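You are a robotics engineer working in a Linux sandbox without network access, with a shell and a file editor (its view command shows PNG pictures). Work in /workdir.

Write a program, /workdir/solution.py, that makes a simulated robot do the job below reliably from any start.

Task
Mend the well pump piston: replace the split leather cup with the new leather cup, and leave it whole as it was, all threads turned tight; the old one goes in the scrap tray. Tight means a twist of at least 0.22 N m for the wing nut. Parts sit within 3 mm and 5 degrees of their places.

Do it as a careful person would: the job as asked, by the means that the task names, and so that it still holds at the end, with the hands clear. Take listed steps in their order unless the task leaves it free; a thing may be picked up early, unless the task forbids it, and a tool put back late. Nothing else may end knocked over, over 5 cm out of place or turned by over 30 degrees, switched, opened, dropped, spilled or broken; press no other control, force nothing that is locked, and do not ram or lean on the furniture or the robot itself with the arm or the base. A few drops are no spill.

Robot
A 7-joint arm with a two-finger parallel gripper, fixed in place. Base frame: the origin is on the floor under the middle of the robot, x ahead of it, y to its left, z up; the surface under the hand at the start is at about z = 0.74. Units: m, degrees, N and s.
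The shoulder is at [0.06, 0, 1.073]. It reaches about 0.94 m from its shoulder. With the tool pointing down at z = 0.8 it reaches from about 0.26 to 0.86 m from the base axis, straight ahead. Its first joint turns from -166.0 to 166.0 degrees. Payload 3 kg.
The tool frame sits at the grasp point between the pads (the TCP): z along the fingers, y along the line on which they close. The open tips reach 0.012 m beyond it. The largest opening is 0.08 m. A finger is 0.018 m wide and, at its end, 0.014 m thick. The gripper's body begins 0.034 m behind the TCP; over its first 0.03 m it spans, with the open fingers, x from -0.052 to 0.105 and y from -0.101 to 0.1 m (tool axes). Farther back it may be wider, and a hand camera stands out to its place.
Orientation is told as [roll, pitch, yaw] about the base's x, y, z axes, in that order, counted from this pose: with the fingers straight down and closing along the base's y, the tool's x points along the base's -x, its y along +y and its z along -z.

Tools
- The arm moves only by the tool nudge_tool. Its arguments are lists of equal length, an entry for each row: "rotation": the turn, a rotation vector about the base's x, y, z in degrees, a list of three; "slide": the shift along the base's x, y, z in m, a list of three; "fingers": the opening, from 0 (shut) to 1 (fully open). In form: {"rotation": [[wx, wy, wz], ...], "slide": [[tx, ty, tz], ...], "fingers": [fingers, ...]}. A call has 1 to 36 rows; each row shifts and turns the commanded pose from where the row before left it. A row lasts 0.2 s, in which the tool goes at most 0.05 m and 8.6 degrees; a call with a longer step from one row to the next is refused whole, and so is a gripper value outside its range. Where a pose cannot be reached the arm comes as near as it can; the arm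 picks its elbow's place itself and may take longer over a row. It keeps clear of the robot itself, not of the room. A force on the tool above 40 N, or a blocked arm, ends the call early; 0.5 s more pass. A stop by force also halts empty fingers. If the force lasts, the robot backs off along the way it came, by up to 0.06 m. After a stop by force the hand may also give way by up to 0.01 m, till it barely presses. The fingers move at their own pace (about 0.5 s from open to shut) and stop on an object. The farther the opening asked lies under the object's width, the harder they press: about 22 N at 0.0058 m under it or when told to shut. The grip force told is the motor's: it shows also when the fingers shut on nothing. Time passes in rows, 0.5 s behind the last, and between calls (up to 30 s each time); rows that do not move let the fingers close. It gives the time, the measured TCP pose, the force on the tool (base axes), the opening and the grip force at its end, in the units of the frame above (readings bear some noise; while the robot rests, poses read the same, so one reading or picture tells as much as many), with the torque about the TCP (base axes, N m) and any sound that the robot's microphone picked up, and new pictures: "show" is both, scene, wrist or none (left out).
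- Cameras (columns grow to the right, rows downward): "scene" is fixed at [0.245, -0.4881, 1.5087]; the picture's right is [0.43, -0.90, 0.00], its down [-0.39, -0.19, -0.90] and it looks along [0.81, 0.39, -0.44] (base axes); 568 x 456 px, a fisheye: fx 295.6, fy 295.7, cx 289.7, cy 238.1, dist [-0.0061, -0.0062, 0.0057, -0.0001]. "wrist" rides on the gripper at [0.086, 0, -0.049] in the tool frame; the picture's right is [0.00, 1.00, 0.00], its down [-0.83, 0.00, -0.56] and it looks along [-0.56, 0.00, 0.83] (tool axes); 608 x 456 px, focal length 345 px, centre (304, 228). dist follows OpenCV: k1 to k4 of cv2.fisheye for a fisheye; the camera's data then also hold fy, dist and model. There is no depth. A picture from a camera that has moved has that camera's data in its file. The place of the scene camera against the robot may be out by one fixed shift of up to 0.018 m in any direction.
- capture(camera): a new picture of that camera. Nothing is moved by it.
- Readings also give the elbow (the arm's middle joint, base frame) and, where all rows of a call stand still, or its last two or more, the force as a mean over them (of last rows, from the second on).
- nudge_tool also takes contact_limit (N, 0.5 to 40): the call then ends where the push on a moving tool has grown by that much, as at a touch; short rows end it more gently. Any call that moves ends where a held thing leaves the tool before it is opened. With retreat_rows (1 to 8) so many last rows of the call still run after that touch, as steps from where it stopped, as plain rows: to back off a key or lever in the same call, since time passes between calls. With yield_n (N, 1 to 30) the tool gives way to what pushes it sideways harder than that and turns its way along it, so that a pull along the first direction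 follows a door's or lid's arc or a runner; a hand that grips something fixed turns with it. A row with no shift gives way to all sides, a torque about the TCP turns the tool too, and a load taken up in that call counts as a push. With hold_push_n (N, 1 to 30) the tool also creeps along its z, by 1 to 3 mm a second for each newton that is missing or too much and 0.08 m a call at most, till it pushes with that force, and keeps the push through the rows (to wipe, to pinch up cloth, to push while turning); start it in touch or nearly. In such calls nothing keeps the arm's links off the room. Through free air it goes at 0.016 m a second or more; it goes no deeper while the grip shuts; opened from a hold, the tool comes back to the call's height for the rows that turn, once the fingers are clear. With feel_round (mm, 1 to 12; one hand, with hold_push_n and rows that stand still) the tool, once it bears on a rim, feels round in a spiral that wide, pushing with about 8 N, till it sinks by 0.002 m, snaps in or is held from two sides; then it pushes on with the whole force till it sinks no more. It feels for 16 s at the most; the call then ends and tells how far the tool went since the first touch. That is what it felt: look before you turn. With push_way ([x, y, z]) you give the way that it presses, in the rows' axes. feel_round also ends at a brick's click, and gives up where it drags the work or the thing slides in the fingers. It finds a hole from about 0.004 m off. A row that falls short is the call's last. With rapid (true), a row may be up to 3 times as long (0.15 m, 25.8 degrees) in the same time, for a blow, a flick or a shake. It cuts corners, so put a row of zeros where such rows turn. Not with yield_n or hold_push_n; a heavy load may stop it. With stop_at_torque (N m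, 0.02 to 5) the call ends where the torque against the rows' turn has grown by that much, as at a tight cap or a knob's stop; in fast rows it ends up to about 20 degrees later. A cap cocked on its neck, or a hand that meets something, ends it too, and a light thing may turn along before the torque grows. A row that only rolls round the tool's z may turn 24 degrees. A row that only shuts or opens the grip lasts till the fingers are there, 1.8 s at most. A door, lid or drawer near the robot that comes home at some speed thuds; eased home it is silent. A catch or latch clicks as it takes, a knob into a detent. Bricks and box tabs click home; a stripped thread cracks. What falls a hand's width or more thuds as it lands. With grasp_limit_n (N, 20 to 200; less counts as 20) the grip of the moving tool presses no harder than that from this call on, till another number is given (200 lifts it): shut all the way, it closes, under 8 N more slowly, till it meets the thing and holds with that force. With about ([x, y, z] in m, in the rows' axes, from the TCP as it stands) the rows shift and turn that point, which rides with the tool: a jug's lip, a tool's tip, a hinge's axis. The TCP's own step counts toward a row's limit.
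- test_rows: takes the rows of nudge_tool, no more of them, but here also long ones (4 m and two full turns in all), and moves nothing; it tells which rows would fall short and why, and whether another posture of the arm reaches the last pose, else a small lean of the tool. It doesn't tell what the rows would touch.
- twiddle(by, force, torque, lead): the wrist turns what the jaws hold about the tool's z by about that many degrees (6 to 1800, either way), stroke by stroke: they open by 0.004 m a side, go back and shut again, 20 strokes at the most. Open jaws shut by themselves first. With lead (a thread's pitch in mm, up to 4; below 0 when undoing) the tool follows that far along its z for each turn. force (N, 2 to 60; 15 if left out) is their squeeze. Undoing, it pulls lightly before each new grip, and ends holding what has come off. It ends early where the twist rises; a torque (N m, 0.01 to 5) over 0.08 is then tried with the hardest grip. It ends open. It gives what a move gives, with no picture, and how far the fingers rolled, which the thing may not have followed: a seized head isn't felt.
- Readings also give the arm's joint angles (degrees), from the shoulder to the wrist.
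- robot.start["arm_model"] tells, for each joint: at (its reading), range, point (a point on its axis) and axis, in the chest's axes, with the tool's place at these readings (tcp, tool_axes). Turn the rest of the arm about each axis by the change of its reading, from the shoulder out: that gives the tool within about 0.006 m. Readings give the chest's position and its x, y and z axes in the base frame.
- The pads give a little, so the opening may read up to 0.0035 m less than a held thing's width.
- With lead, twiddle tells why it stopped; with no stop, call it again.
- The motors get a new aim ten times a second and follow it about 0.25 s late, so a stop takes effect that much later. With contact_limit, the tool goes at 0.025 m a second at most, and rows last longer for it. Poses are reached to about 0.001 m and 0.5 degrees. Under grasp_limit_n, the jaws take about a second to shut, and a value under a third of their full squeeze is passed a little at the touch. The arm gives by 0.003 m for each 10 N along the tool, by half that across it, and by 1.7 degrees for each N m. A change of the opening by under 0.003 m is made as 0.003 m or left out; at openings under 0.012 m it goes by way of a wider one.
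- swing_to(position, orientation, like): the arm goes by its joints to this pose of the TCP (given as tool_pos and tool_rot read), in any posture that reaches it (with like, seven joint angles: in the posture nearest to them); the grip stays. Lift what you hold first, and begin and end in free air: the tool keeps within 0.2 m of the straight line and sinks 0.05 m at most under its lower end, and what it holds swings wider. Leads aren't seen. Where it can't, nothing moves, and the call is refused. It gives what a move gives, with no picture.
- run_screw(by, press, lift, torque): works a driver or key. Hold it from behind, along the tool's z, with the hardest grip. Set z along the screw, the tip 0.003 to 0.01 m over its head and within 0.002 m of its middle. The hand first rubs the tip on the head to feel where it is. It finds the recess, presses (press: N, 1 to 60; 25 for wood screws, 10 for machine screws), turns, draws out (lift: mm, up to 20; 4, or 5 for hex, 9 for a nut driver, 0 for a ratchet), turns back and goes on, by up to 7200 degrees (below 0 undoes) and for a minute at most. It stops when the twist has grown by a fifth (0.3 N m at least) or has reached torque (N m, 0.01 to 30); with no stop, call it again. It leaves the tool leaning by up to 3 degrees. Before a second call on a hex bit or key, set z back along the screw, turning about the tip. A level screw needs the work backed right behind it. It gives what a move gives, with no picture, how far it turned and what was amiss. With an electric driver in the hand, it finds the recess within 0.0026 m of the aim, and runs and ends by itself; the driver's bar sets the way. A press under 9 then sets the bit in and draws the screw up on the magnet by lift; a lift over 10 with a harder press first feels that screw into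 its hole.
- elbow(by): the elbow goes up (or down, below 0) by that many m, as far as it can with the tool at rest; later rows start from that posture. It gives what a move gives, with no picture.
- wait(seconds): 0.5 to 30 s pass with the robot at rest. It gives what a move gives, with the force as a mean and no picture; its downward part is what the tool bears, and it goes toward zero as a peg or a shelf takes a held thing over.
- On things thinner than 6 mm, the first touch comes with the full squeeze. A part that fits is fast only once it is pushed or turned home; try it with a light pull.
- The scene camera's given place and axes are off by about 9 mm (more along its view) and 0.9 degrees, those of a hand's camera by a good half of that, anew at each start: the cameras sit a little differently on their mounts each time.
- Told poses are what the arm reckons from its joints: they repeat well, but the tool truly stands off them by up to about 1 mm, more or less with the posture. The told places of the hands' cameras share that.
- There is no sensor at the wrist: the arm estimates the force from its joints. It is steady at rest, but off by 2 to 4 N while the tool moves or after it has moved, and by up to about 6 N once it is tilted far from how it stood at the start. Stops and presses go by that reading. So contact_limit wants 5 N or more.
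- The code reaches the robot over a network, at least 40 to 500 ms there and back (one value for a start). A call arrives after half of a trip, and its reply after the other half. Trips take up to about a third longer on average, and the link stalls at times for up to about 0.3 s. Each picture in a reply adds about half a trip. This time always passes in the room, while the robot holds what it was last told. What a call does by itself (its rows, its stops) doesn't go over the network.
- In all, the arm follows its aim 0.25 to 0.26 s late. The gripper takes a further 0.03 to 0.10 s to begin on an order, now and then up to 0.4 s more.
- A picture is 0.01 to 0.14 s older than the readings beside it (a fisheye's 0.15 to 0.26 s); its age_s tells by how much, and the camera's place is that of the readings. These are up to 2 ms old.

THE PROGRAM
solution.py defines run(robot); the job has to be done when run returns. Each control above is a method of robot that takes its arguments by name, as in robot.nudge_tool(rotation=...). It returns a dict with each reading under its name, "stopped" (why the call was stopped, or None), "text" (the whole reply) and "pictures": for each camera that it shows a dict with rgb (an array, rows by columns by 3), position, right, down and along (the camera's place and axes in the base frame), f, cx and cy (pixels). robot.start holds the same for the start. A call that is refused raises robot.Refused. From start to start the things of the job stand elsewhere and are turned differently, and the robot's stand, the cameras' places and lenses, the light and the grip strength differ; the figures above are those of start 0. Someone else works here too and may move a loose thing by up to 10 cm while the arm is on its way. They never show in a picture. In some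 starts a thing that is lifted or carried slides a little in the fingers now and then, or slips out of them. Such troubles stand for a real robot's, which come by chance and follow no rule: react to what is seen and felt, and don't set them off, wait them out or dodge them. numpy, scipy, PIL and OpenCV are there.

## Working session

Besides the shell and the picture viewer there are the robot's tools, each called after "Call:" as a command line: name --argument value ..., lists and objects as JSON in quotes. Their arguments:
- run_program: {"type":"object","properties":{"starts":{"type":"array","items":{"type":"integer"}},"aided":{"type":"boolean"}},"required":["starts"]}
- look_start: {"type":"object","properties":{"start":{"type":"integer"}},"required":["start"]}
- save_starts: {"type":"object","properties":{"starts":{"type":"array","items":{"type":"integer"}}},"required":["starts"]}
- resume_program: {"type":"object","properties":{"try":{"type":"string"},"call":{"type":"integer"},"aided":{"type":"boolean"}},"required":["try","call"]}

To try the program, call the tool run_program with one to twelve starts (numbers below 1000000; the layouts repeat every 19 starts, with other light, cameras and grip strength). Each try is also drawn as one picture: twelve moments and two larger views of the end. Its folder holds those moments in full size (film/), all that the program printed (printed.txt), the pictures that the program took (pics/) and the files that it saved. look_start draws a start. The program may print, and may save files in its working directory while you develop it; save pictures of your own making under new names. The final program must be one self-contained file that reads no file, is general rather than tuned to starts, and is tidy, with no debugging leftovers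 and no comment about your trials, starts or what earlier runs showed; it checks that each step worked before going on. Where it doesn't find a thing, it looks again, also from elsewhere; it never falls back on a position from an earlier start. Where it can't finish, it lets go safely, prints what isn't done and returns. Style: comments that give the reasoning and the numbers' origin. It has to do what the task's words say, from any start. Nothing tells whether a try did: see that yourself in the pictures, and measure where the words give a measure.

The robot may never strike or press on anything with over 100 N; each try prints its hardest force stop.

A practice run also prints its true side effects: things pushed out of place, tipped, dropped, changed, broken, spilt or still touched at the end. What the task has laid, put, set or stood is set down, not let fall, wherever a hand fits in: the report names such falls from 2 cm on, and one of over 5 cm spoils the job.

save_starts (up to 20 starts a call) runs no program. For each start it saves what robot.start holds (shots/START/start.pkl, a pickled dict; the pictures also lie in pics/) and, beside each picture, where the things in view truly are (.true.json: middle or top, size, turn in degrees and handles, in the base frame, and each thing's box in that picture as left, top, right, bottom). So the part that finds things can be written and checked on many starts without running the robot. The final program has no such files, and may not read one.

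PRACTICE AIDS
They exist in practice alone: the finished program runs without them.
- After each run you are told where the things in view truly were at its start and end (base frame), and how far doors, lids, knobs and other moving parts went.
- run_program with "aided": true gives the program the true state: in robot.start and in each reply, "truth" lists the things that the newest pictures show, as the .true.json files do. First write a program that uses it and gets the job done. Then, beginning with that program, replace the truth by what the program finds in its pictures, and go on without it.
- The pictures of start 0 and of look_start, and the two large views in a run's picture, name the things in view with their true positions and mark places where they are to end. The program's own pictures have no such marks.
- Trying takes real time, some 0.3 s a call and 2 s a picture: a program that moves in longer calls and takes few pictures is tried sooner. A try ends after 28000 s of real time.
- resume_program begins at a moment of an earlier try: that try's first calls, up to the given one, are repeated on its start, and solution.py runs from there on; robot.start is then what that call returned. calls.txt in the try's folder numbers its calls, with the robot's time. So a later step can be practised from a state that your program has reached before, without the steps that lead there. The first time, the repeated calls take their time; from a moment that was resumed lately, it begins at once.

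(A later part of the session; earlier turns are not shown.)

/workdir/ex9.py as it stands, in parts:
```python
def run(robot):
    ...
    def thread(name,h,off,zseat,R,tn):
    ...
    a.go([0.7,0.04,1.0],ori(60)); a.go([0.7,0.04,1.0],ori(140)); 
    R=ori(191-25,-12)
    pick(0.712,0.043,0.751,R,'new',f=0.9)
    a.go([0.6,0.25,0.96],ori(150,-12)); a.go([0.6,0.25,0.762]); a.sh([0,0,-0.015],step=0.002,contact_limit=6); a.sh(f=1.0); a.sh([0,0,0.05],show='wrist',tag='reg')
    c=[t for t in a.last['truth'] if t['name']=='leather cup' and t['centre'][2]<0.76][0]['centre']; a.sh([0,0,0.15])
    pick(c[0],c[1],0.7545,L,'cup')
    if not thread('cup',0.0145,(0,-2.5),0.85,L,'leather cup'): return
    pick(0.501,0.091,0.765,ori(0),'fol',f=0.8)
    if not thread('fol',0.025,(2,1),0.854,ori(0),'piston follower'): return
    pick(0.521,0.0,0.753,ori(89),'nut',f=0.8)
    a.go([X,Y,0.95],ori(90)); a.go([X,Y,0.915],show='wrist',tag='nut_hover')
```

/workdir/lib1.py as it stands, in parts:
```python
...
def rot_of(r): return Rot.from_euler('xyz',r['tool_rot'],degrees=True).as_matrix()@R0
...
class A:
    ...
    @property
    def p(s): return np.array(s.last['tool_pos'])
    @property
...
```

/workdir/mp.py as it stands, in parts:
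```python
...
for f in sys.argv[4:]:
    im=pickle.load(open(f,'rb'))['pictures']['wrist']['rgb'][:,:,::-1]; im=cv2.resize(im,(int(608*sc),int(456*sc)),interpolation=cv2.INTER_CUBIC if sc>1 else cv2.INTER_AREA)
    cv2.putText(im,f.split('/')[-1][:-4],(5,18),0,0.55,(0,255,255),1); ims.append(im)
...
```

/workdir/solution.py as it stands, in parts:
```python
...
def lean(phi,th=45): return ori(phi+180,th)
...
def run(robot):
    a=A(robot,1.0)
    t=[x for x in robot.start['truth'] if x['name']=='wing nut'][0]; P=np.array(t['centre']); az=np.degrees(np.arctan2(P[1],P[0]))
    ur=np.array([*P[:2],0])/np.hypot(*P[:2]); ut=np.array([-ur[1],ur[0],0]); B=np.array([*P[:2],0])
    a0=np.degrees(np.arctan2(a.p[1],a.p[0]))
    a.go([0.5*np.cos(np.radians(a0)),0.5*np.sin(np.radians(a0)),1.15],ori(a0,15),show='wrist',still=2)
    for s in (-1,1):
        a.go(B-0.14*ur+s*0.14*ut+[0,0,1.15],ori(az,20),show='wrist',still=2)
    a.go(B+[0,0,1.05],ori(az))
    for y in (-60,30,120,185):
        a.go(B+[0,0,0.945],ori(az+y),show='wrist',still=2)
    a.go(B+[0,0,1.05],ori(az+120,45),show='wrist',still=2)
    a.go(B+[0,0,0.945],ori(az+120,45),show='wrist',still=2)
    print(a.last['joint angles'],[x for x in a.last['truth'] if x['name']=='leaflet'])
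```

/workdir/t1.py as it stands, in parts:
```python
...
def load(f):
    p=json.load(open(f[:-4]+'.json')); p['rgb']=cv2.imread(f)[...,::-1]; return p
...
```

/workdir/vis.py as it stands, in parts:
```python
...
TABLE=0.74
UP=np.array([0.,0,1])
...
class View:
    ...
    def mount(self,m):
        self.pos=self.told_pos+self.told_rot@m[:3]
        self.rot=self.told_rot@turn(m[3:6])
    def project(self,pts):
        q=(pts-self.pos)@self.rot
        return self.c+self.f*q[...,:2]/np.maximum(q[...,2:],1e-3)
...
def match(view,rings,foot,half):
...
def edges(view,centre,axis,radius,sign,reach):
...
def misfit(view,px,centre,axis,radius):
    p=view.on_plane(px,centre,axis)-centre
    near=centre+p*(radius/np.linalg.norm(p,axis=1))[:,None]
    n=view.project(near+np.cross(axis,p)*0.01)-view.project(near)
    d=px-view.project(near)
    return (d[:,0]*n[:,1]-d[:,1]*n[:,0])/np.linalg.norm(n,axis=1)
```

View /workdir/a.png

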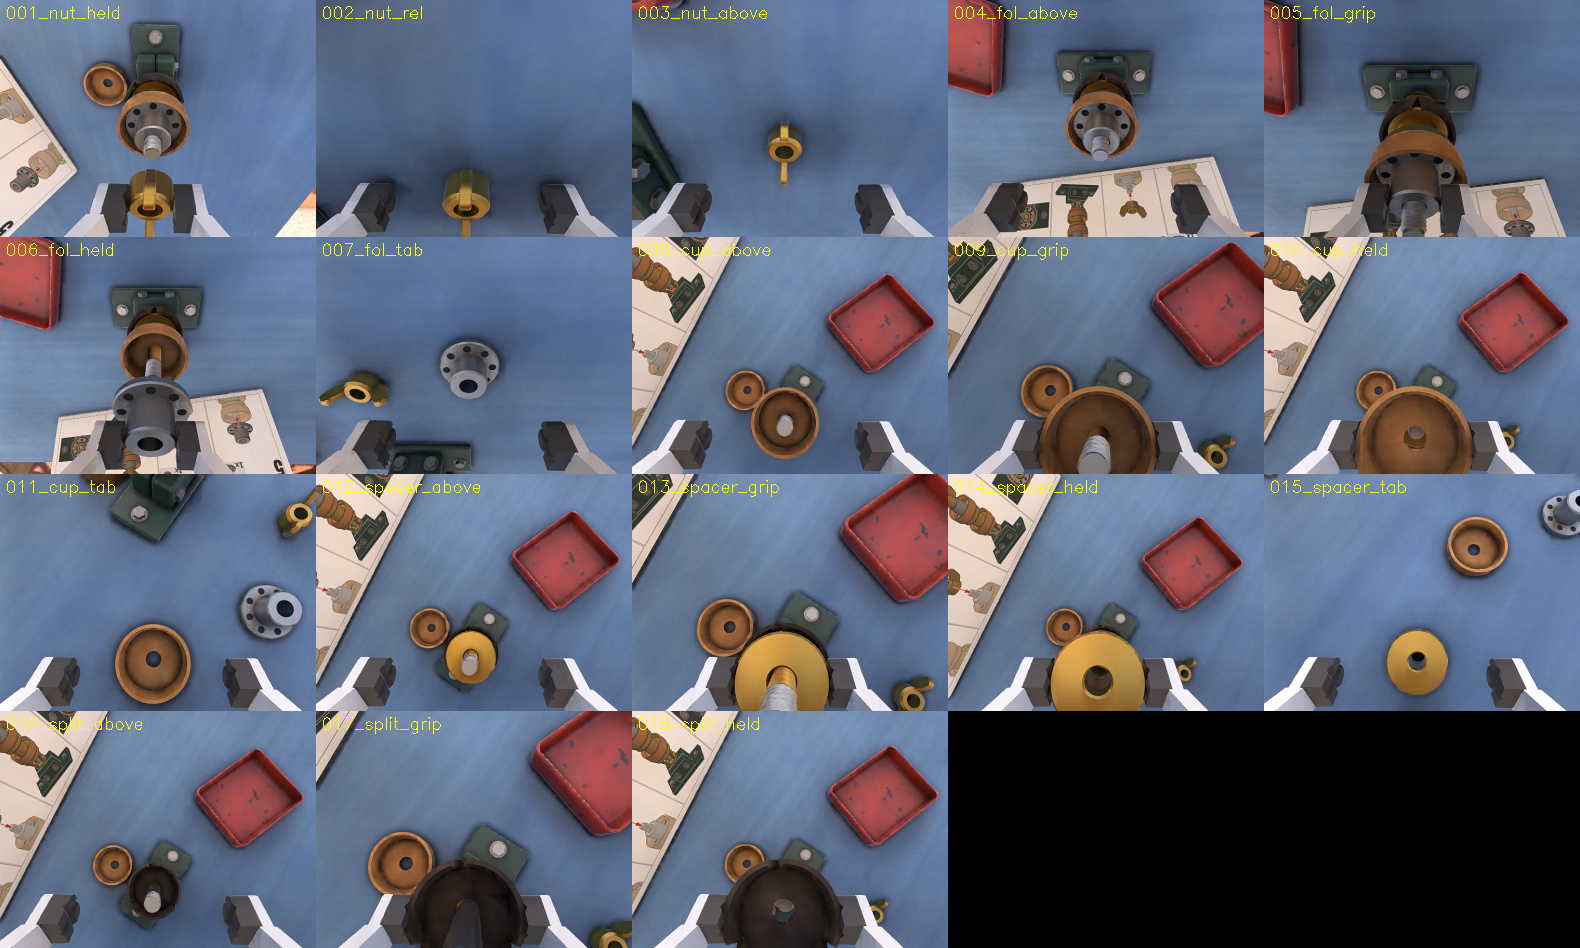

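```bash
cd /workdir && cat > t2.py <<'E'
from vis import *
import pickle
from lib1 import rot_of
M=np.r_[np.array([4.7,-2.2,1.8])/1000,np.radians([-0.16,-0.48,-0.28])]
K={'cup':[(0.018,0.02845,1),(0.018,0.02575,-1),(0.004,0.0065,-1)],
'spacer':[(0.036,0.0235,1),(0.036,0.0075,-1)],
'fol':[(0.005,0.0235,1),(0.026,0.0125,1),(0.026,0.0067,-1)],
'nut':[(0.0144,0.00624,-1),(0.0144,0.0103,1)],
'split':[(0.018,0.02845,-1),(0.018,0.02575,-1),(0.004,0.0065,1)]}
G={'cup':0.0145,'spacer':0.032,'fol':0.025,'nut':0.012,'split':0.0135}
tiles=[]
for f,k,held in [('003_nut_above','nut',0),('007_fol_tab','fol',0),('011_cup_tab','cup',0),('015_spacer_tab','spacer',0),('002_nut_rel','nut',0),('001_nut_held','nut',1),('006_fol_held','fol',1),('010_cup_held','cup',1),('014_spacer_held','spacer',1),('018_split_held','split',1)]:
    r=pickle.load(open(f'runs/007_start14/{f}.pkl','rb')); v=View(r['pictures']['wrist'],M)
    pad=np.array(r['tool_pos'])+0.003*rot_of(r)[:,2]
    foot=pad-G[k]*UP if held else np.array([*pad[:2],TABLE])
    p,s=match(v,K[k],foot,0.02)
    txt=''
    for h,rad,sg in K[k]:
        px=edges(v,p+h*UP,UP,rad,sg,0.0015)
        if len(px)<6: txt+=' none'; continue
        o=least_squares(lambda x:misfit(v,px,p+[x[0],x[1],h],UP,rad+x[2]),np.zeros(3),x_scale=0.001,loss='cauchy',f_scale=0.5)
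        txt+=' | n%d d %s r %.2f res %.2f'%(len(px),(o.x[:2]*1000).round(1),(rad+o.x[2])*1000,np.median(np.abs(o.fun)))
    print(f,'score %.2f'%s,((p-foot)[:2]*1000).round(1),txt)
    c=v.project(p+0.012*UP); half=int(0.04*v.f/np.linalg.norm(v.pos-p-0.015*UP))
    A=np.float32([[160/half,0,160-c[0]*160/half],[0,160/half,160-c[1]*160/half]])
    im=cv2.warpAffine(v.rgb[...,::-1].astype(np.uint8),A,(320,320),flags=cv2.INTER_CUBIC)
    a=np.linspace(0,6.283,24,endpoint=False)
    for h,rad,sg in K[k]:
        for q in v.project(p+np.c_[rad*np.cos(a),rad*np.sin(a),0*a+h]): cv2.circle(im,tuple(np.int32(A@[*q,1])),1,(0,255,0),-1)
    tiles.append(im)
cv2.imwrite('a.png',np.vstack([np.hstack(tiles[:5]),np.hstack(tiles[5:])]))
E
python t2.py
```

```text
003_nut_above score 0.63 [ 0.4 -0.8]  | n72 d [0.3 0.1] r 6.29 res 0.06 | n58 d [0.3 0. ] r 10.15 res 0.20
007_fol_tab score 0.69 [ 0.4 -1.6]  | n58 d [-0.  -0.1] r 23.22 res 0.23 | n72 d [-0.  -0.1] r 12.44 res 0.30 | n72 d [ 0.1 -0.1] r 6.37 res 0.07
011_cup_tab score 0.84 [ 0.  -1.3]  | n72 d [ 0.1 -0. ] r 28.36 res 0.07 | n72 d [0.1 0. ] r 25.75 res 0.10 | n72 d [0.2 0. ] r 6.41 res 0.10
015_spacer_tab score 0.70 [ 0.4 -2.9]  | n72 d [-0.2  0.5] r 22.84 res 0.24 | n72 d [ 0.2 -0.1] r 6.84 res 0.32
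002_nut_rel score 0.61 [ 0.4 -1.2]  | n72 d [-0.1  0. ] r 6.27 res 0.09 | n57 d [-0.1 -0. ] r 10.06 res 0.26
001_nut_held score 0.62 [ 0.4 -3.2]  | n72 d [-0.  -0.2] r 6.11 res 0.07 | n65 d [-0. -0.] r 9.82 res 0.46
006_fol_held score 0.30 [-0.4 -1.2]  | n45 d [-0.2 -0.3] r 23.04 res 0.20 | n40 d [-1.1 -0.3] r 12.12 res 0.17 | n71 d [-1.1 -0.3] r 6.27 res 0.13
010_cup_held score 0.49 [ 0.  -1.6]  | n46 d [0.1 0.1] r 28.25 res 0.12 | n42 d [0.  0.1] r 25.70 res 0.11 | n72 d [ 0.1 -0.3] r 6.14 res 0.49
014_spacer_held score 0.41 [ 0.8 -3.2]  | n47 d [ 0.2 -0.1] r 22.68 res 0.85 | n72 d [-0.1  0. ] r 6.80 res 0.41
018_split_held score 0.29 [ 0.4 -2.8]  | n42 d [0.1 0.4] r 28.44 res 0.46 | n40 d [0.3 0.2] r 25.69 res 0.13 | n61 d [ 0.4 -0.2] r 6.15 res 0.26
```

View /workdir/a.png

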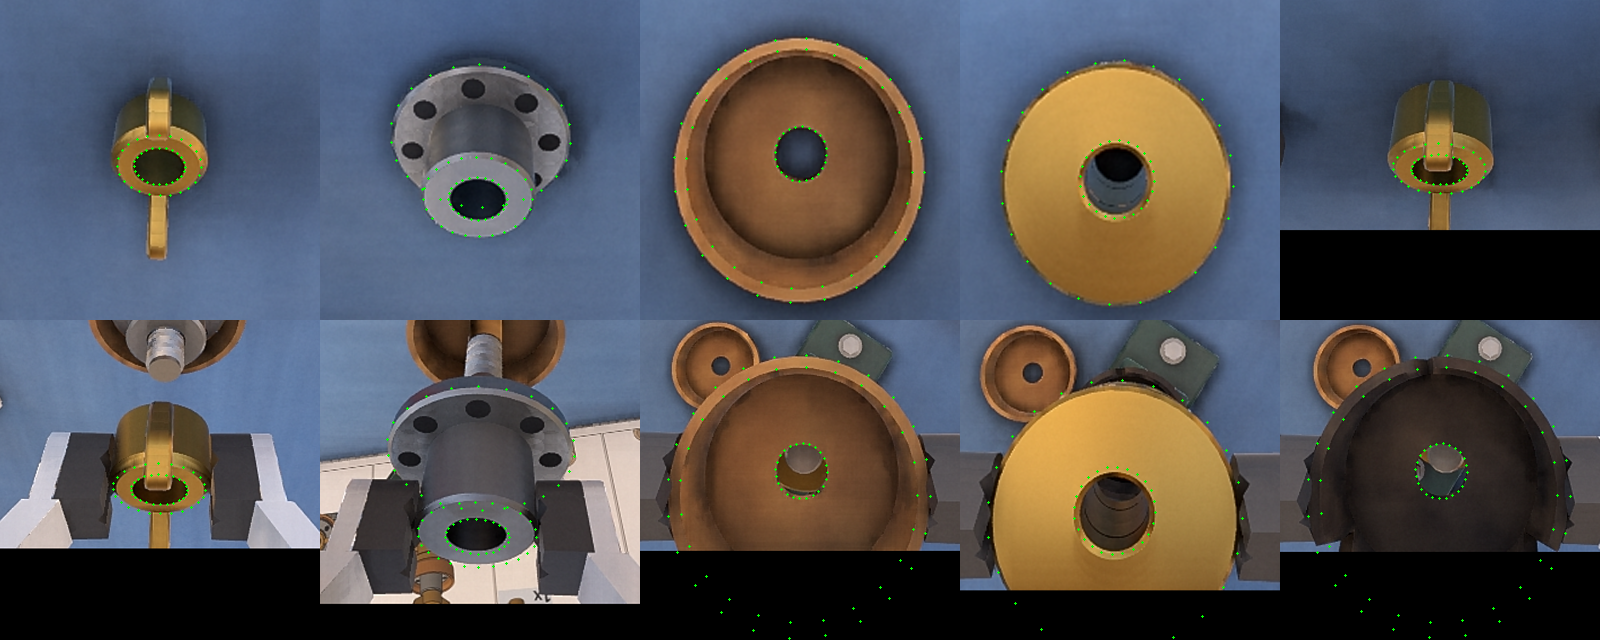

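```bash
cd /workdir && mkdir -p src && cat > src/a_head.py <<'E'
"""Replace the split leather cup of the well pump piston.

The piston stands on a bolted stand. On its rod sit, from below: the split cup, a brass spacer,
a second cup, the follower and a wing nut. They are taken off and parked on free table, the
split cup goes into the scrap tray, and the stack is built up again on the new cup.

Everything is found with the wrist camera, which is first calibrated on the piston itself. All
parts are round, so they are recognised and measured by their circular edges. Lengths are in m,
angles in degrees. Sizes of the parts, the stand and the hand were measured in pictures.
"""
from collections import namedtuple

import cv2
import numpy as np
from scipy.optimize import least_squares
from scipy.spatial.transform import Rotation

UP = np.array([0.0, 0.0, 1.0])
TABLE = 0.74       # as given; the calibration refines it
ROD_TOP = 0.1535   # above the table
THREAD = 0.00175   # pitch of the M12 rod
PAD = 0.003        # the pads' middle lies this far beyond the TCP
OPEN = 0.08        # largest opening

# Hand yaw is counted from the direction in which the arm reaches out. The last joint allows
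# about -95 to 185. Wide parts are held with the hand leaning by 45: the rod then passes between
# palm and camera, so they can be lowered all the way. At yaw 120 that posture is far from all
# joint limits.
LEAN, LEAN_YAW = 45, 120
YAW_MIN, YAW_MAX = -90, 180

# radius, height: outline. width: where it is gripped. grip: the pads' height over its foot.
# pitch: the hand's lean. rings: circular edges as (height, radius, +1 if brighter inside).
Shape = namedtuple("Shape", "radius height width grip pitch colour rings")
CUP = Shape(0.0285, 0.018, 0.056, 0.0145, LEAN, "warm",
            [(0.018, 0.0284, 1), (0.018, 0.02575, -1), (0.004, 0.0064, -1)])
SPLIT_CUP = Shape(0.0285, 0.018, 0.056, 0.014, LEAN, "dark",
                  [(0.018, 0.0284, -1), (0.018, 0.02575, -1), (0.004, 0.0064, 1)])
SPACER = Shape(0.0235, 0.036, 0.0468, 0.032, LEAN, "warm",
               [(0.036, 0.0228, 1), (0.036, 0.0069, -1)])
FOLLOWER = Shape(0.0235, 0.026, 0.0264, 0.025, 0, "grey",
                 [(0.026, 0.0064, -1), (0.026, 0.0124, 1), (0.0055, 0.0232, 1)])
NUT = Shape(0.027, 0.0255, 0.0232, 0.012, 0, "warm",
            [(0.0144, 0.00625, -1), (0.0144, 0.0101, 1)])
# The whole piston from above: the upper cup's rim, the nut's bore and the rod's end.
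PISTON_RINGS = [(0.128, 0.02845, 1), (0.128, 0.02575, -1), (0.1544, 0.00624, -1), (0.1536, 0.005, 1)]
TRAY_SIZE, TRAY_HEIGHT, TRAY_FLOOR = np.array([0.13, 0.11]), 0.025, 0.004


class GiveUp(Exception):
    """The job cannot be finished."""


class Retry(Exception):
    """A step went wrong in a way that a fresh look and a fresh grip may mend."""


class Dropped(Retry):
    """The held part has left the fingers."""


def heading(degrees):
    return np.array([np.cos(np.radians(degrees)), np.sin(np.radians(degrees)), 0.0])


def azimuth(point):
    return np.degrees(np.arctan2(point[1], point[0]))


def apart(a, b):
    """Distance in the table's plane."""
    return np.linalg.norm((np.asarray(a) - b)[..., :2], axis=-1)


def spin(rotvec):
    return Rotation.from_rotvec(rotvec).as_matrix()


def attitude(yaw, pitch, roll=0.0):
    """The tool's axes as columns. With a pitch above 0 the camera is on top."""
    return Rotation.from_euler("xyz", [roll, pitch, yaw], degrees=True).as_matrix() * [-1, 1, -1]


def grid(centre, half, step):
    """A level square of points; rows go along y, columns along x."""
    t = np.arange(-round(half / step), round(half / step) + 1) * step
    x, y = np.meshgrid(t, t)
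    return centre + np.dstack([x, y, 0 * x])


def circle(axis, count):
    """Unit vectors all round an axis."""
    e = np.cross(axis, [0.8, 0.53, 0.28])
    e /= np.linalg.norm(e)
    a = np.linspace(0, 2 * np.pi, count, endpoint=False)
    return np.outer(np.cos(a), e) + np.outer(np.sin(a), np.cross(axis, e))


E
cat > src/b_vision.py <<'E'
# ---------------------------------------------------------------------------------- pictures

class View:
    """A wrist picture with the camera's place and the pixels sorted by colour."""

    def __init__(self, reply, mount):
        pic = reply["pictures"]["wrist"]
        rgb = np.asarray(pic["rgb"], np.float32)
        self.f, self.c = pic["f"], np.array([pic["cx"], pic["cy"]])
        self.told_pos = np.array(pic["position"], float)
        self.told_rot = Rotation.from_matrix(np.array([pic["right"], pic["down"], pic["along"]]).T).as_matrix()
        self.remount(mount)
        # All parts stand out from the blue table in the red channel, so edges are taken there.
        self.red = cv2.GaussianBlur(np.ascontiguousarray(rgb[..., 0]), (0, 0), 0.7)
        # Colour ratios are counted from the table's, the bluest thing in sight. That removes
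        # the camera's cast. White then has warmth 0.6, leather 1.3 and brass 1.6.
        r, g, b = cv2.split(np.log(cv2.GaussianBlur(rgb, (0, 0), 1.0) + 6))
        warmth, tint = r - b, g - (r + b) / 2
        blue = warmth < np.percentile(warmth, 5) + 0.15
        warmth, tint, light = (c - np.median(c[blue]) for c in (warmth, tint, g))
        self.yellow = warmth / 2 + tint
        self.masks = {
            "table": (warmth < 0.28) & (np.abs(tint) < 0.08),
            "green": (warmth < 0.8) & (tint > 0.1) & (light < 0),
            "red": (warmth > 0.8) & (tint < -0.19),
            "warm": (warmth > 0.95) & (tint > -0.14),
            "grey": (warmth > 0.15) & (warmth < 0.9) & (np.abs(tint) < 0.1),
            "dark": (warmth > 0.4) & (np.abs(tint) < 0.14) & (light < -0.2),
            "white": (np.abs(warmth - 0.62) < 0.25) & (np.abs(tint) < 0.07) & (light > 0),
        }

    def remount(self, mount):
        """Correct the told camera by a shift and a turn in its own axes."""
        self.pos = self.told_pos + self.told_rot @ mount[:3]
        self.rot = self.told_rot @ spin(mount[3:6])

    def project(self, points):
        q = (points - self.pos) @ self.rot
        return self.c + self.f * q[..., :2] / np.maximum(q[..., 2:], 1e-3)

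    def shows(self, points):
        return (np.abs(self.project(points) - self.c) < self.c - 4).all(-1)

    def on_plane(self, pixels, point, normal=UP):
        rays = np.concatenate([(pixels - self.c) / self.f, np.ones(pixels.shape[:-1] + (1,))], -1) @ self.rot.T
        return self.pos + rays * ((point - self.pos) @ normal / (rays @ normal))[..., None]

    def sample(self, image, points):
        pixels = self.project(points).astype(np.float32).reshape(len(points), -1, 2)
        values = cv2.remap(image, pixels, None, cv2.INTER_LINEAR, borderMode=cv2.BORDER_REPLICATE)
        return values.reshape(points.shape[:-1])

    def has(self, colour, points):
        """Whether each point is in the picture and looks that colour."""
        return (self.sample(self.masks[colour].astype(np.float32), points) > 0.5) & self.shows(points)

    def blobs(self, mask, least):
        """Outlines of the mask's patches of at least so many pixels, specks and threads removed."""
        mask = cv2.morphologyEx(mask.astype(np.uint8), cv2.MORPH_OPEN, np.ones((3, 3), np.uint8))
        outlines, _ = cv2.findContours(mask, cv2.RETR_EXTERNAL, cv2.CHAIN_APPROX_NONE)
        return [o[:, 0] for o in outlines if cv2.contourArea(o) >= least]

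    def table_share(self, outline):
        """How much of the band around an outline is table."""
        inside = cv2.fillPoly(np.zeros(self.red.shape, np.uint8), [cv2.convexHull(outline)], 1)
        away = cv2.distanceTransform(1 - inside, cv2.DIST_L2, 3)
        band = (away > 4) & (away < 10)
        return self.masks["table"][band].mean() if band.any() else 0.0


def ring_scores(view, rings, foot, half):
    """For each place near foot: how well an upright part's rings lie on edges (1 at best)."""
    step = max(0.0004, np.linalg.norm(view.pos - foot - rings[0][0] * UP) / view.f)
    pad = int(0.031 / step) + 1
    x, y, _ = grid(np.zeros(3), pad * step, step).transpose(2, 0, 1)
    r = np.hypot(x, y) + 1e-9
    places = grid(foot, half + pad * step, step)
    total = 0
    for height, radius, sign in rings:
        points = places + height * UP
        gy, gx = np.gradient(np.log(cv2.GaussianBlur(view.sample(view.red, points), (0, 0), 0.7) + 10))
        # Only an edge's direction counts, so light and contrast do not matter; 0.03 mutes grain.
        weight = view.shows(points) / (np.hypot(gx, gy) + 0.03)
        band = np.exp(-0.5 * ((r - radius) / (0.7 * step)) ** 2)
        band *= -sign / band.sum()
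        total = total + cv2.filter2D(gx * weight, -1, band * x / r) + cv2.filter2D(gy * weight, -1, band * y / r)
    return places[pad:-pad, pad:-pad], total[pad:-pad, pad:-pad] / len(rings)


def best_match(view, rings, foot, half):
    places, scores = ring_scores(view, rings, foot, half)
    return scores.max(), places.reshape(-1, 3)[scores.argmax()]


def ring_edges(view, centre, axis, radius, sign, reach):
    """The pixels of the sharpest edge within reach of a circle, on each of 72 spokes."""
    spokes, t = circle(axis, 72), np.linspace(-reach, reach, 25)
    points = centre + spokes[:, None] * (radius + t)[:, None]
    pixels_per_step = np.linalg.norm(view.project(points[:, -1]) - view.project(points[:, 0]), axis=1) / 24
    level = cv2.GaussianBlur(view.sample(view.red, points), (7, 1), 1.2, borderType=cv2.BORDER_REPLICATE)
    slope = -sign * np.gradient(level, axis=1) / pixels_per_step[:, None]
    i, k = np.arange(72), slope[:, 1:-1].argmax(1) + 1
    before, peak, after = slope[i, k - 1], slope[i, k], slope[i, k + 1]
    good = (peak >= np.maximum(before, after)) & (peak > 0.025 * (level[i, k] + 20)) & view.shows(points[:, 12])
    at = t[k] + (t[1] - t[0]) * (after - before) / np.maximum(4 * peak - 2 * before - 2 * after, 1e-6)
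    return view.project(centre + spokes * (radius + at)[:, None])[good]


def ring_misfit(view, pixels, centre, axis, radius):
    """Distances in pixels from edge pixels to a circle's picture."""
    spokes = view.on_plane(pixels, centre, axis) - centre
    nearest = centre + spokes * (radius / np.linalg.norm(spokes, axis=1))[:, None]
    on_circle = view.project(nearest)
    along, off = view.project(nearest + 0.01 * np.cross(axis, spokes)) - on_circle, pixels - on_circle
    return (off[:, 0] * along[:, 1] - off[:, 1] * along[:, 0]) / np.linalg.norm(along, axis=1)


def robust_fit(misfit, guess):
    """Least squares in which edges more than about half a pixel off count for little."""
    return least_squares(misfit, guess, x_scale=0.001, loss="cauchy", f_scale=0.5).x


def fit_part(view, rings, foot, axis, shifts, hinges=()):
    """Refine a part's pose, free to move along shifts and to tip about hinges.

    Returns its foot, its axis and the share of its visible rings that lies on edges."""
    shifts, hinges = np.reshape(shifts, (-1, 3)), np.reshape(hinges, (-1, 3))
    pivot, n = foot + rings[0][0] * axis, len(shifts)

    def pose(x):
        tipped = spin(x[n:] @ hinges / 0.02) @ axis  # scaled like a shift 2 cm from the pivot
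        return pivot + x[:n] @ shifts - rings[0][0] * tipped, tipped

    def misfit(x):
        p, a = pose(x)
        return np.concatenate([ring_misfit(view, e, p + h * a, a, r) for e, (h, r, _) in zip(edges, rings)]
                              + [x / 0.005])

    x = np.zeros(n + len(hinges))
    for reach in (0.0015, 0.0008):
        p, a = pose(x)
        edges = [ring_edges(view, p + h * a, a, r, sign, reach) for h, r, sign in rings]
        x = robust_fit(misfit, x)
    p, a = pose(x)
    visible = sum(view.shows(p + h * a + r * circle(a, 72)).sum() for h, r, _ in rings)
    return p, a, (np.abs(misfit(x)[:-len(x)]) < 0.8).sum() / max(visible, 36)


def calibrate(views, guess):
    """Fit the camera's mount and the piston's foot to views of the piston from all sides.

    Returns both and the median misfit in pixels."""
    def matches(depth):
        for view in views:
            view.remount(np.array([0, 0, depth, 0, 0, 0]))
        return [best_match(view, PISTON_RINGS, guess, 0.03) for view in views]

    # The mount errs most along the view, which changes the rings' size: try that first.
    depth = max(np.arange(-0.028, 0.03, 0.004), key=lambda d: sum(score for score, _ in matches(d)))
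    feet = [foot for _, foot in matches(depth)]
    # Unknown: mount (6), foot (3), and a little play in each ring's height and radius.
    n = len(PISTON_RINGS)
    prior = np.r_[np.zeros(6), guess, np.zeros(2 * n)]
    spread = np.r_[[0.01] * 3, [0.02] * 3, 1, 1, 0.01, [0.0002] * 2 * n]

    def misfit(x):
        parts = []
        for view, seen in zip(views, edges):
            view.remount(x)
            parts += [ring_misfit(view, e, x[6:9] + (h + dh) * UP, UP, r + dr)
                      for e, (h, r, _), dh, dr in zip(seen, PISTON_RINGS, x[9:9 + n], x[9 + n:])]
        return np.concatenate(parts + [(x - prior) / spread])

    x = prior.copy()
    x[2] = depth
    for reach in (0.0015, 0.001, 0.0008):
        edges = [[ring_edges(view, foot + h * UP, UP, r, sign, reach) for h, r, sign in PISTON_RINGS]
                 for view, foot in zip(views, feet)]
        x = robust_fit(misfit, least_squares(misfit, x, x_scale=0.001).x)
        error = np.median(np.abs(misfit(x)))
        feet = [x[6:9]] * len(views)
    return x[:6], x[6:9], error


def wing_yaw(view, foot):
    """The direction of the nut's wings: where points inside them look most like brass."""
    yaws = np.arange(180)
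    out = heading(0) * np.cos(np.radians(yaws))[:, None] + heading(90) * np.sin(np.radians(yaws))[:, None]
    points = np.stack([foot + side * r * out + h * UP for side in (-1, 1)
                       for r, h in ((0.016, 0.015), (0.019, 0.019), (0.022, 0.021), (0.024, 0.02))], 1)
    brass = (np.clip(view.sample(view.yellow, points), 0.5, 1.0) * view.shows(points)).mean(1)
    brass = np.maximum(brass - (0.75 * brass.max() + 0.25 * np.median(brass)), 0)
    return np.degrees(np.angle(brass @ np.exp(2j * np.radians(yaws)))) / 2


def find_stands(view):
    """Where the stand may be: green patches on the table (those on the leaflet lie in white)."""
    shares = [(view.table_share(o), o) for o in view.blobs(view.masks["green"], 60)]
    return [view.on_plane(o.mean(0), TABLE * UP)
            for share, o in sorted(shares, key=lambda s: -s[0] * len(s[1])) if share > 0.4]


def find_tray(view, table):
    """The red tray as (misfit of its size, middle, yaw of its long side), or None."""
    found = []
    for outline in view.blobs(view.masks["red"], 600):
        corners = view.on_plane(outline.astype(float), (table + 0.7 * TRAY_HEIGHT) * UP)
        middle, size, yaw = cv2.minAreaRect(corners[:, :2].astype(np.float32))
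        misfit = np.abs(np.sort(size)[::-1] - TRAY_SIZE).max()
        if misfit < 0.015 and view.table_share(outline) > 0.25:
            found.append((misfit, np.array([*middle, table]), yaw + 90 * (size[1] > size[0])))
    return min(found, key=lambda f: f[0], default=None)


E
cat > src/c_arm.py <<'E'
# --------------------------------------------------------------------------------------- arm

def hand_points(gap):
    """Points on the hand in the tool frame, with the fingers that far apart."""
    boxes = [((-0.022, 0.022), (-0.102, 0.102), (-0.055, -0.034), 0.007),  # palm
             ((-0.032, 0.032), (-0.102, 0.102), (-0.1, -0.055), 0.012),
             ((-0.052, -0.028), (-0.018, 0.018), (-0.082, -0.04), 0.006),  # box on its back
             ((0.07, 0.108), (-0.018, 0.018), (-0.085, -0.042), 0.008),    # camera
             ((0.03, 0.07), (-0.01, 0.01), (-0.09, -0.07), 0.01),          # its stalk
             ((-0.05, 0.05), (-0.05, 0.05), (-0.26, -0.1), 0.02)]          # wrist
    for s in (-1, 1):
        boxes += [((-0.009, 0.009), (s * gap / 2, s * (gap / 2 + 0.015)), (-0.008, 0.012), 0.005),
                  ((-0.011, 0.011), (s * gap / 2, s * (gap / 2 + 0.026)), (-0.034, -0.008), 0.006)]
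    return np.vstack([np.stack(np.meshgrid(*[np.linspace(a, b, int(abs(b - a) / step) + 2) for a, b in spans]),
                               -1).reshape(-1, 3) for *spans, step in boxes])


class Arm:
    """Turns poses, given as (position, yaw, pitch), into rows."""

    def __init__(self, robot):
        self.robot, self.reply = robot, robot.start
        self.opening = OPEN
        self.width = None  # of the held part

    @property
    def pos(self):
        return np.array(self.reply["tool_pos"], float)

    @property
    def rot(self):
        roll, pitch, yaw = self.reply["tool_rot"]
        return attitude(yaw, pitch, roll)

    @property
    def pose(self):
        """The measured pose. The last joint tells on which turn the yaw is."""
        y, z = self.rot[:, 1], self.rot[:, 2]
        about = azimuth(self.pos) - self.reply["joint angles"][6]
        yaw = about + (azimuth(y) - 90 - about + 180) % 360 - 180
        return self.pos, yaw, np.degrees(np.arctan2(-z @ heading(yaw), -z[2]))

    @property
    def gap(self):
        return self.reply["finger_gap"]

    @property
    def twist(self):
        """Torque on the tool about the vertical; above 0 when tightening."""
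        return self.reply["moment"][2]

    def rows(self, steps):
        return dict(slide=[[float(v) for v in s] for s, _ in steps],
                    rotation=[[float(v) for v in w] for _, w in steps],
                    fingers=[float(self.opening / OPEN)] * len(steps))

    def send(self, steps, rest=1, picture=False, **options):
        """Run (slide, turn) steps and then some still rows. Returns False if they were cut short."""
        steps = list(steps) + [(np.zeros(3), np.zeros(3))] * rest
        for i in range(0, len(steps), 36):
            show = "wrist" if picture and i + 36 >= len(steps) else "none"
            self.reply = self.robot.nudge_tool(**self.rows(steps[i:i + 36]), show=show, **options)
            if self.width and self.gap < self.width - 0.005:
                raise Dropped("it slipped out of the fingers")
            if self.reply["stopped"]:
                return False
        return True

    def steps(self, poses):
        """The steps from the measured pose through these poses."""
        places = [self.pos] + [p for p, _, _ in poses]
        turns = [self.rot] + [attitude(yaw, pitch) for _, yaw, pitch in poses]
        return [(q - p, Rotation.from_matrix(b @ a.T).as_rotvec(degrees=True))
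                for p, q, a, b in zip(places, places[1:], turns, turns[1:])]

    def follow(self, poses, **options):
        rows = []
        for slide, turn in self.steps(poses):
            n = int(max(np.linalg.norm(slide) / 0.03, np.linalg.norm(turn) / 8)) + 1
            rows += [(slide / n, turn / n)] * n
        return self.send(rows, **options)

    def reaches(self, poses):
        poses = poses[::-1][::len(poses) // 36 + 1][::-1]
        return "every row is in reach" in self.robot.test_rows(**self.rows(self.steps(poses)))["text"]

    def settle(self, pos, yaw, pitch):
        """Take out what the joints' friction leaves of a move."""
        for _ in range(4):
            slide, turn = self.steps([(pos, yaw, pitch)])[0]
            if np.linalg.norm(slide) < 0.0005 and np.linalg.norm(turn) < 0.5:
                return
            self.follow([(pos, yaw, pitch)])

    def rise(self, by, **options):
        n = int(abs(by) / 0.02) + 1
        return self.send([(by / n * UP, np.zeros(3))] * n, **options)

    def touch(self, by, force=7):
        """Go up or down slowly. Returns whether something stopped the hand. The force
        reading errs by up to 4 N, hence 7 N."""
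        n = min(int(abs(by) / 0.003) + 1, 35)
        return not self.send([(by / n * UP, np.zeros(3))] * n, contact_limit=force)

    def screw(self, degrees, per_row, **options):
        """Turn about the vertical and follow the right-hand thread."""
        n = max(1, int(np.ceil(abs(degrees) / per_row)))
        return self.send([(degrees / 360 * THREAD / n * UP, degrees / n * UP)] * n, rest=0, **options)

    def fingers(self, opening, picture=False):
        self.opening, self.width = min(opening, OPEN), None
        self.send([], rest=4, picture=picture)

    def grip(self, width, picture=False):
        """Shut with full force. Returns whether something of this width is held."""
        self.fingers(0.0, picture)
        if abs(self.gap - width) < 0.002:
            self.width = width
        return self.width is not None


E
cat > src/d_bench.py <<'E'
# ------------------------------------------------------------------------------------- bench

class Bench:
    """A map of the table around the piston: where it is free, and how high things stand."""
    CELL, HALF = 0.0025, 0.6

    def __init__(self, piston, views):
        self.piston = piston
        self.points = grid(piston, self.HALF, self.CELL)
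        self.free = np.zeros(self.points.shape[:2], bool)
        card, green = np.zeros_like(self.free), 0
        for view in views:
            steep = apart(self.points, view.pos) < 1.4 * (view.pos[2] - piston[2])
            self.free |= view.has("table", self.points) & steep
            card |= view.has("card", self.points) & steep
            green = green + view.has("green", self.points + 0.008 * UP)
        self.fixed = np.zeros(self.free.shape, np.float32)
        self.add_leaflet(card & ~self.free)
        self.add_stand(green)

    def cells(self, points):
        ij = np.rint((points - self.points[0, 0])[..., 1::-1] / self.CELL).astype(int)
        return tuple(np.moveaxis(np.clip(ij, 0, len(self.free) - 1), -1, 0))

    def box(self, middle, yaw, size):
        d = self.points - middle
        return (np.abs(d @ heading(yaw)) < size[0] / 2) & (np.abs(d @ heading(yaw + 90)) < size[1] / 2)

    def add_leaflet(self, card):
        """The leaflet is a tent of card, 0.27 high, whose face rises by 2.7 in 1 from its foot."""
        card = cv2.morphologyEx(card.astype(np.uint8), cv2.MORPH_OPEN, np.ones((9, 9), np.uint8)) > 0
        card &= (apart(self.points, 0) > 0.4) & (apart(self.points, self.piston) > 0.06)
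        self.leaflet = card
        if card.any():
            d = self.points[card] - self.piston
            nearest = d[apart(d, 0) < apart(d, 0).min() + 0.03].mean(0)
            behind = d @ nearest / np.linalg.norm(nearest)
            self.fixed[card] = np.clip(3 * (behind - behind.min()) + 0.01, 0, 0.27)

    def add_stand(self, green):
        """Plate with bolts, clamp block, and the piston's cage with the seat on top."""
        yaw = max(range(0, 180, 2), key=lambda a: green[self.box(self.piston, a, (0.119, 0.056))].mean())
        self.raise_to(self.fixed, self.box(self.piston, yaw, (0.119, 0.056)), 0.008)
        self.raise_to(self.fixed, self.box(self.piston, yaw, (0.104, 0.02)), 0.015)
        self.raise_to(self.fixed, self.box(self.piston, yaw, (0.056, 0.042)), 0.033)
        self.raise_to(self.fixed, apart(self.points, self.piston) < 0.024, 0.071)
        self.raise_to(self.fixed, apart(self.points, self.piston) < 0.007, ROD_TOP)

    @staticmethod
    def raise_to(relief, where, height):
        relief[where] = np.maximum(relief[where], height)

    def relief(self, tray, posts):
        """Heights over the table, with the tray's walls and with (middle, radius, height) posts."""
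        relief = self.fixed.copy()
        if tray:
            self.raise_to(relief, self.box(*tray, TRAY_SIZE) & ~self.box(*tray, TRAY_SIZE - 0.008), TRAY_HEIGHT)
        for middle, radius, height in posts:
            self.raise_to(relief, apart(self.points, middle) < radius, height)
        return relief

    def grown(self, relief, margin):
        n = 2 * int(round(margin / self.CELL)) + 1
        return cv2.dilate(relief, cv2.getStructuringElement(cv2.MORPH_ELLIPSE, (n, n)))

    def shortfall(self, relief, points):
        """How much higher the points must be to pass over whatever stands on the table."""
        heights = relief[self.cells(points)]
        return np.max((self.piston[2] + heights - points[:, 2])[heights > 0], initial=-1.0)


E
cat > src/e_job.py <<'E'
# --------------------------------------------------------------------------------------- job

class Part:
    def __init__(self, name, shape, seat):
        self.name, self.shape = name, shape
        self.seat = seat    # its foot's height over the table when it is on the rod
        self.state = "rod"  # or "table", "hand", "tray", "lost"
        self.foot = None    # where it was last seen off the rod
        self.yaw = 0.0      # of the nut's wings


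class Job:
    def __init__(self, robot):
        self.arm = Arm(robot)
        self.mount = np.zeros(6)
        self.piston = self.bench = self.tray = None
        self.nut = Part("wing nut", NUT, 0.14)
        self.upper = [self.nut, Part("follower", FOLLOWER, 0.114), Part("upper cup", CUP, 0.11),
                      Part("spacer", SPACER, 0.074)]
        self.old, self.new = Part("split cup", SPLIT_CUP, 0.07), Part("new cup", CUP, 0.07)
        self.new.state = "lost"
        self.parts = self.upper + [self.old, self.new]
        self.held = None                        # the part in the fingers,
        self.held_foot = self.held_axis = None  # and its pose in the tool frame
        self.steps = ([(part, self.park, "take off the") for part in self.upper]
                      + [(self.old, self.scrap, "scrap the")]
                      + [(part, self.fit, "fit the") for part in [self.new] + self.upper[::-1]])

    def do(self):
        self.survey()
        while self.steps:
            part, put, verb = self.steps[0]
            for _ in range(8):
                try:
                    self.take(part)
                    put(part)
                    break
                except Retry as why:
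                    print(f"{verb} {part.name}: {why}; trying again")
                    self.recover(why)
            else:
                raise GiveUp(f"the {part.name} failed too often")
            self.steps.pop(0)

    def recover(self, why):
        if isinstance(why, Dropped):
            part, self.held, self.arm.width = self.held, None, None
            part.state, part.foot = "lost", self.on_table(self.arm.pos)
        if self.held:
            self.park(self.held)

    def leave(self):
        """Set down what is still held and take the hand away."""
        try:
            if self.held:
                self.park(self.held)
        except (Retry, GiveUp):
            if self.arm.width:
                self.arm.touch(TABLE - self.arm.pos[2])
        self.arm.fingers(min(self.arm.gap + 0.012, OPEN))
        self.arm.rise(max(1.06 - self.arm.pos[2], 0))

    # ---- moving about

    def on_table(self, point):
        return np.array([point[0], point[1], self.piston[2]])

    def relief(self, without=None):
        posts = [(self.piston, p.shape.radius, p.seat + p.shape.height) if p.state == "rod"
                 else (p.foot, p.shape.radius, p.foot[2] - self.piston[2] + p.shape.height)
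                 for p in self.parts if p is not without and p.state in ("rod", "table", "tray")]
        return self.bench.relief(self.tray, posts)

    def body(self):
        """Points on the hand and on the held part, in the tool frame."""
        points = hand_points(self.arm.gap if self.held else self.arm.opening)
        if self.held:
            rim = circle(self.held_axis, 24) * self.held.shape.radius
            points = np.vstack([points, self.held_foot + rim, self.held_foot + rim / 3])
        return points

    def route(self, pos, yaw, pitch):
        """Poses that lead up, across and down to a pose, 2 cm clear of everything on the way.
        The way across is no higher than it has to be, so that a part that slips falls little."""
        start, yaw0, pitch0 = self.arm.pose
        s = np.linspace(0, 1, int(max(apart(pos, start) / 0.025, abs(yaw - yaw0) / 7.5, abs(pitch - pitch0) / 6)) + 2)
        pitches = pitch0 + s * (pitch - pitch0)
        if abs(yaw - yaw0) > 75:  # leaning, the wrist cannot point every way
            pitches = pitch0 * np.maximum(1 - 2 * s, 0) + pitch * np.maximum(2 * s - 1, 0)
        yaws = yaw0 + s * (yaw - yaw0)
        places = np.array([heading(azimuth(start) + t * (azimuth(pos) - azimuth(start)))
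                           * (apart(start, 0) + t * (apart(pos, 0) - apart(start, 0))) for t in s])
        need = np.zeros(len(s))
        if self.bench:
            relief, body = self.bench.grown(self.relief(), 0.02) + 0.001, self.body()
            need = np.array([self.bench.shortfall(relief, p + body @ attitude(a, b).T) + 0.015
                             for p, a, b in zip(places, yaws, pitches)])
        need[0], need[-1] = max(need[0], start[2]), max(need[-1], pos[2])
        for i in range(len(s)):  # a string pulled taut over the heights needed
            for k in range(i + 1, len(s)):
                places[i:k + 1, 2] = np.maximum(places[i:k + 1, 2], np.linspace(need[i], need[k], k - i + 1))
        poses = list(zip(places, yaws, pitches))
        return poses[:1] + poses + poses[-1:] + [(pos, yaw, pitch)]

    def go(self, pos, yaw, pitch, picture=False):
        if not self.arm.follow(self.route(pos, yaw, pitch), rest=2, picture=picture):
            self.arm.rise(0.03)
            raise Retry("the arm was stopped on its way")

    def view(self):
        if "wrist" not in (self.arm.reply.get("pictures") or {}):
            self.arm.send([], picture=True)
        view = View(self.arm.reply, self.mount)
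        view.tool = self.arm.pos, self.arm.rot, self.arm.gap
        return view

    def look_from(self, pos, yaw, pitch):
        self.go(pos, yaw, pitch, picture=True)
        return self.view()

    def look_at(self, point, height):
        """Look down on a point with the TCP that high above it. With the hand leaning, the
        camera looks 11 degrees ahead of straight down, from 0.026 ahead of the TCP."""
        point = point * np.r_[[np.clip(apart(point, 0), 0.45, 0.82) / apart(point, 0)] * 2, 1]
        yaw = azimuth(point) + LEAN_YAW
        return self.look_from(point + (0.03 + 0.15 * height) * heading(yaw) + height * UP, yaw, LEAN)

    @staticmethod
    def pose_for(pads, yaw, pitch):
        """The pose that has the middle between the pads at this point."""
        return pads - PAD * attitude(yaw, pitch)[:, 2], yaw, pitch

    def pose_with(self, foot, yaw, pitch):
        """The pose that has the held part's foot at this point."""
        return foot - attitude(yaw, pitch) @ self.held_foot, yaw, pitch

    def held_height(self):
        return (self.arm.pos + self.arm.rot @ self.held_foot)[2] - self.piston[2]

    def choose(self, options, points, without=None):
        """Of (cost, pose) options, the best in reach at which these points on the hand are
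        clear of everything. Nothing overhangs in the map, so the way down is then clear too."""
        relief = self.relief(without)
        margins = [(extra, self.bench.grown(relief, margin))
                   for margin, extra in ((0.02, 0), (0.012, 0.3), (0.007, 0.8), (0.004, 2), (0.002, 4))]
        ranked = []
        for cost, (pos, yaw, pitch) in options:
            placed = pos + points @ attitude(yaw, pitch).T
            for extra, grown in margins:
                if self.bench.shortfall(grown, placed) < -0.002:
                    ranked.append((cost + extra, (pos, yaw, pitch)))
                    break
        for _, pose in sorted(ranked, key=lambda r: r[0])[:40]:
            if self.arm.reaches(self.route(*pose)):
                return pose
        return None

    # ---- finding things

    def survey(self):
        """Find the piston, calibrate the camera on it and map the table around it."""
        views = [self.view()]
        guess = self.find_piston(views)
        out = azimuth(guess)
        # Stay over the leaflet's height until the hand is above the piston. From 4 cm over the
        # wings, four sides and two leaning views fix all six errors of the mount.
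        close = [self.look_from(guess + z * UP, out + yaw, pitch)
                 for z, yaw, pitch in ((0.31, LEAN_YAW, LEAN), (0.205, LEAN_YAW, LEAN), (0.205, 175, 0),
                                       (0.205, 105, 0), (0.205, 30, 0), (0.205, -60, 0))]
        self.mount, self.piston, error = calibrate(close, guess)
        if error > 0.6:
            raise GiveUp("the piston does not look as it should")
        views += close
        for view in views:
            view.remount(self.mount)
            view.masks["card"] = self.card_mask(view)
        self.bench = Bench(self.piston, views)
        self.nut.foot = self.piston + self.nut.seat * UP
        self.nut.yaw = wing_yaw(close[1], self.nut.foot)
        for view in views:
            self.note_tray(view)
        self.locate(self.new, views)

    def find_piston(self, views):
        """Look closer at whatever may be the stand; failing that, sweep along the table."""
        start = azimuth(self.arm.pos)
        sweep = [0.68 * heading(start + a) + TABLE * UP for a in (0, 30, -30, 60, -60, 90, -90, 120, -120)]
        places = find_stands(views[0])[:2]
        while places or sweep:
            if places:
                place = places.pop(0)
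            else:
                place = sweep.pop(0)
                if not any(view.has("table", grid(place, 0.2, 0.02)).any() for view in views):
                    continue
            views.append(self.look_at(place, 0.36))
            for stand in find_stands(views[-1])[:2]:
                score, foot = best_match(views[-1], PISTON_RINGS, stand, 0.08)
                if score > 0.3 and 0.4 < apart(foot, 0) < 0.9:
                    # Two more views show the table in front of the piston and to both sides.
                    for side in (-0.17, 0.17):
                        views.append(self.look_at(foot - 0.1 * heading(azimuth(foot))
                                                  + side * heading(azimuth(foot) + 90), 0.4))
                    return foot
        raise GiveUp("the piston was not found")

    @staticmethod
    def card_mask(view):
        """The leaflet's pixels: large white patches, the fingers left out, drawings filled in."""
        pos, rot, gap = view.tool
        white = view.masks["white"].astype(np.uint8)
        for s in (-1, 1):
            finger = np.array([[x, s * (gap / 2 + y), z] for x in (-0.015, 0.015)
                               for y, z in ((-0.006, 0.018), (0.022, 0.018), (-0.006, -0.03), (0.036, -0.03))])
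            cv2.fillPoly(white, [cv2.convexHull(view.project(pos + finger @ rot.T).astype(np.int32))], 0)
        card = np.zeros_like(white)
        for outline in view.blobs(cv2.morphologyEx(white, cv2.MORPH_CLOSE, np.ones((5, 5), np.uint8)), 2500):
            cv2.fillPoly(card, [cv2.convexHull(outline)], 1)
        return card > 0

    def note_tray(self, view):
        found = find_tray(view, self.piston[2])
        if found and apart(found[1], self.piston) < 0.6:
            self.tray = found[1:]
        return found is not None

    def spot(self, view, part, near, half):
        """The best sighting of the part upright on the table, as (score, foot)."""
        shape = part.shape
        places, scores = ring_scores(view, shape.rings, self.on_table(near), half)
        scores[(apart(places, self.piston) < 0.03) | (self.bench.fixed[self.bench.cells(places)] > 0.06)] = 0
        for other in self.parts:
            if other is not part and other.state in ("table", "tray"):
                scores[apart(places, other.foot) < 0.02] = 0
        for _ in range(5):
            score, foot = scores.max(), places.reshape(-1, 3)[scores.argmax()]
            height, radius, _ = shape.rings[0]
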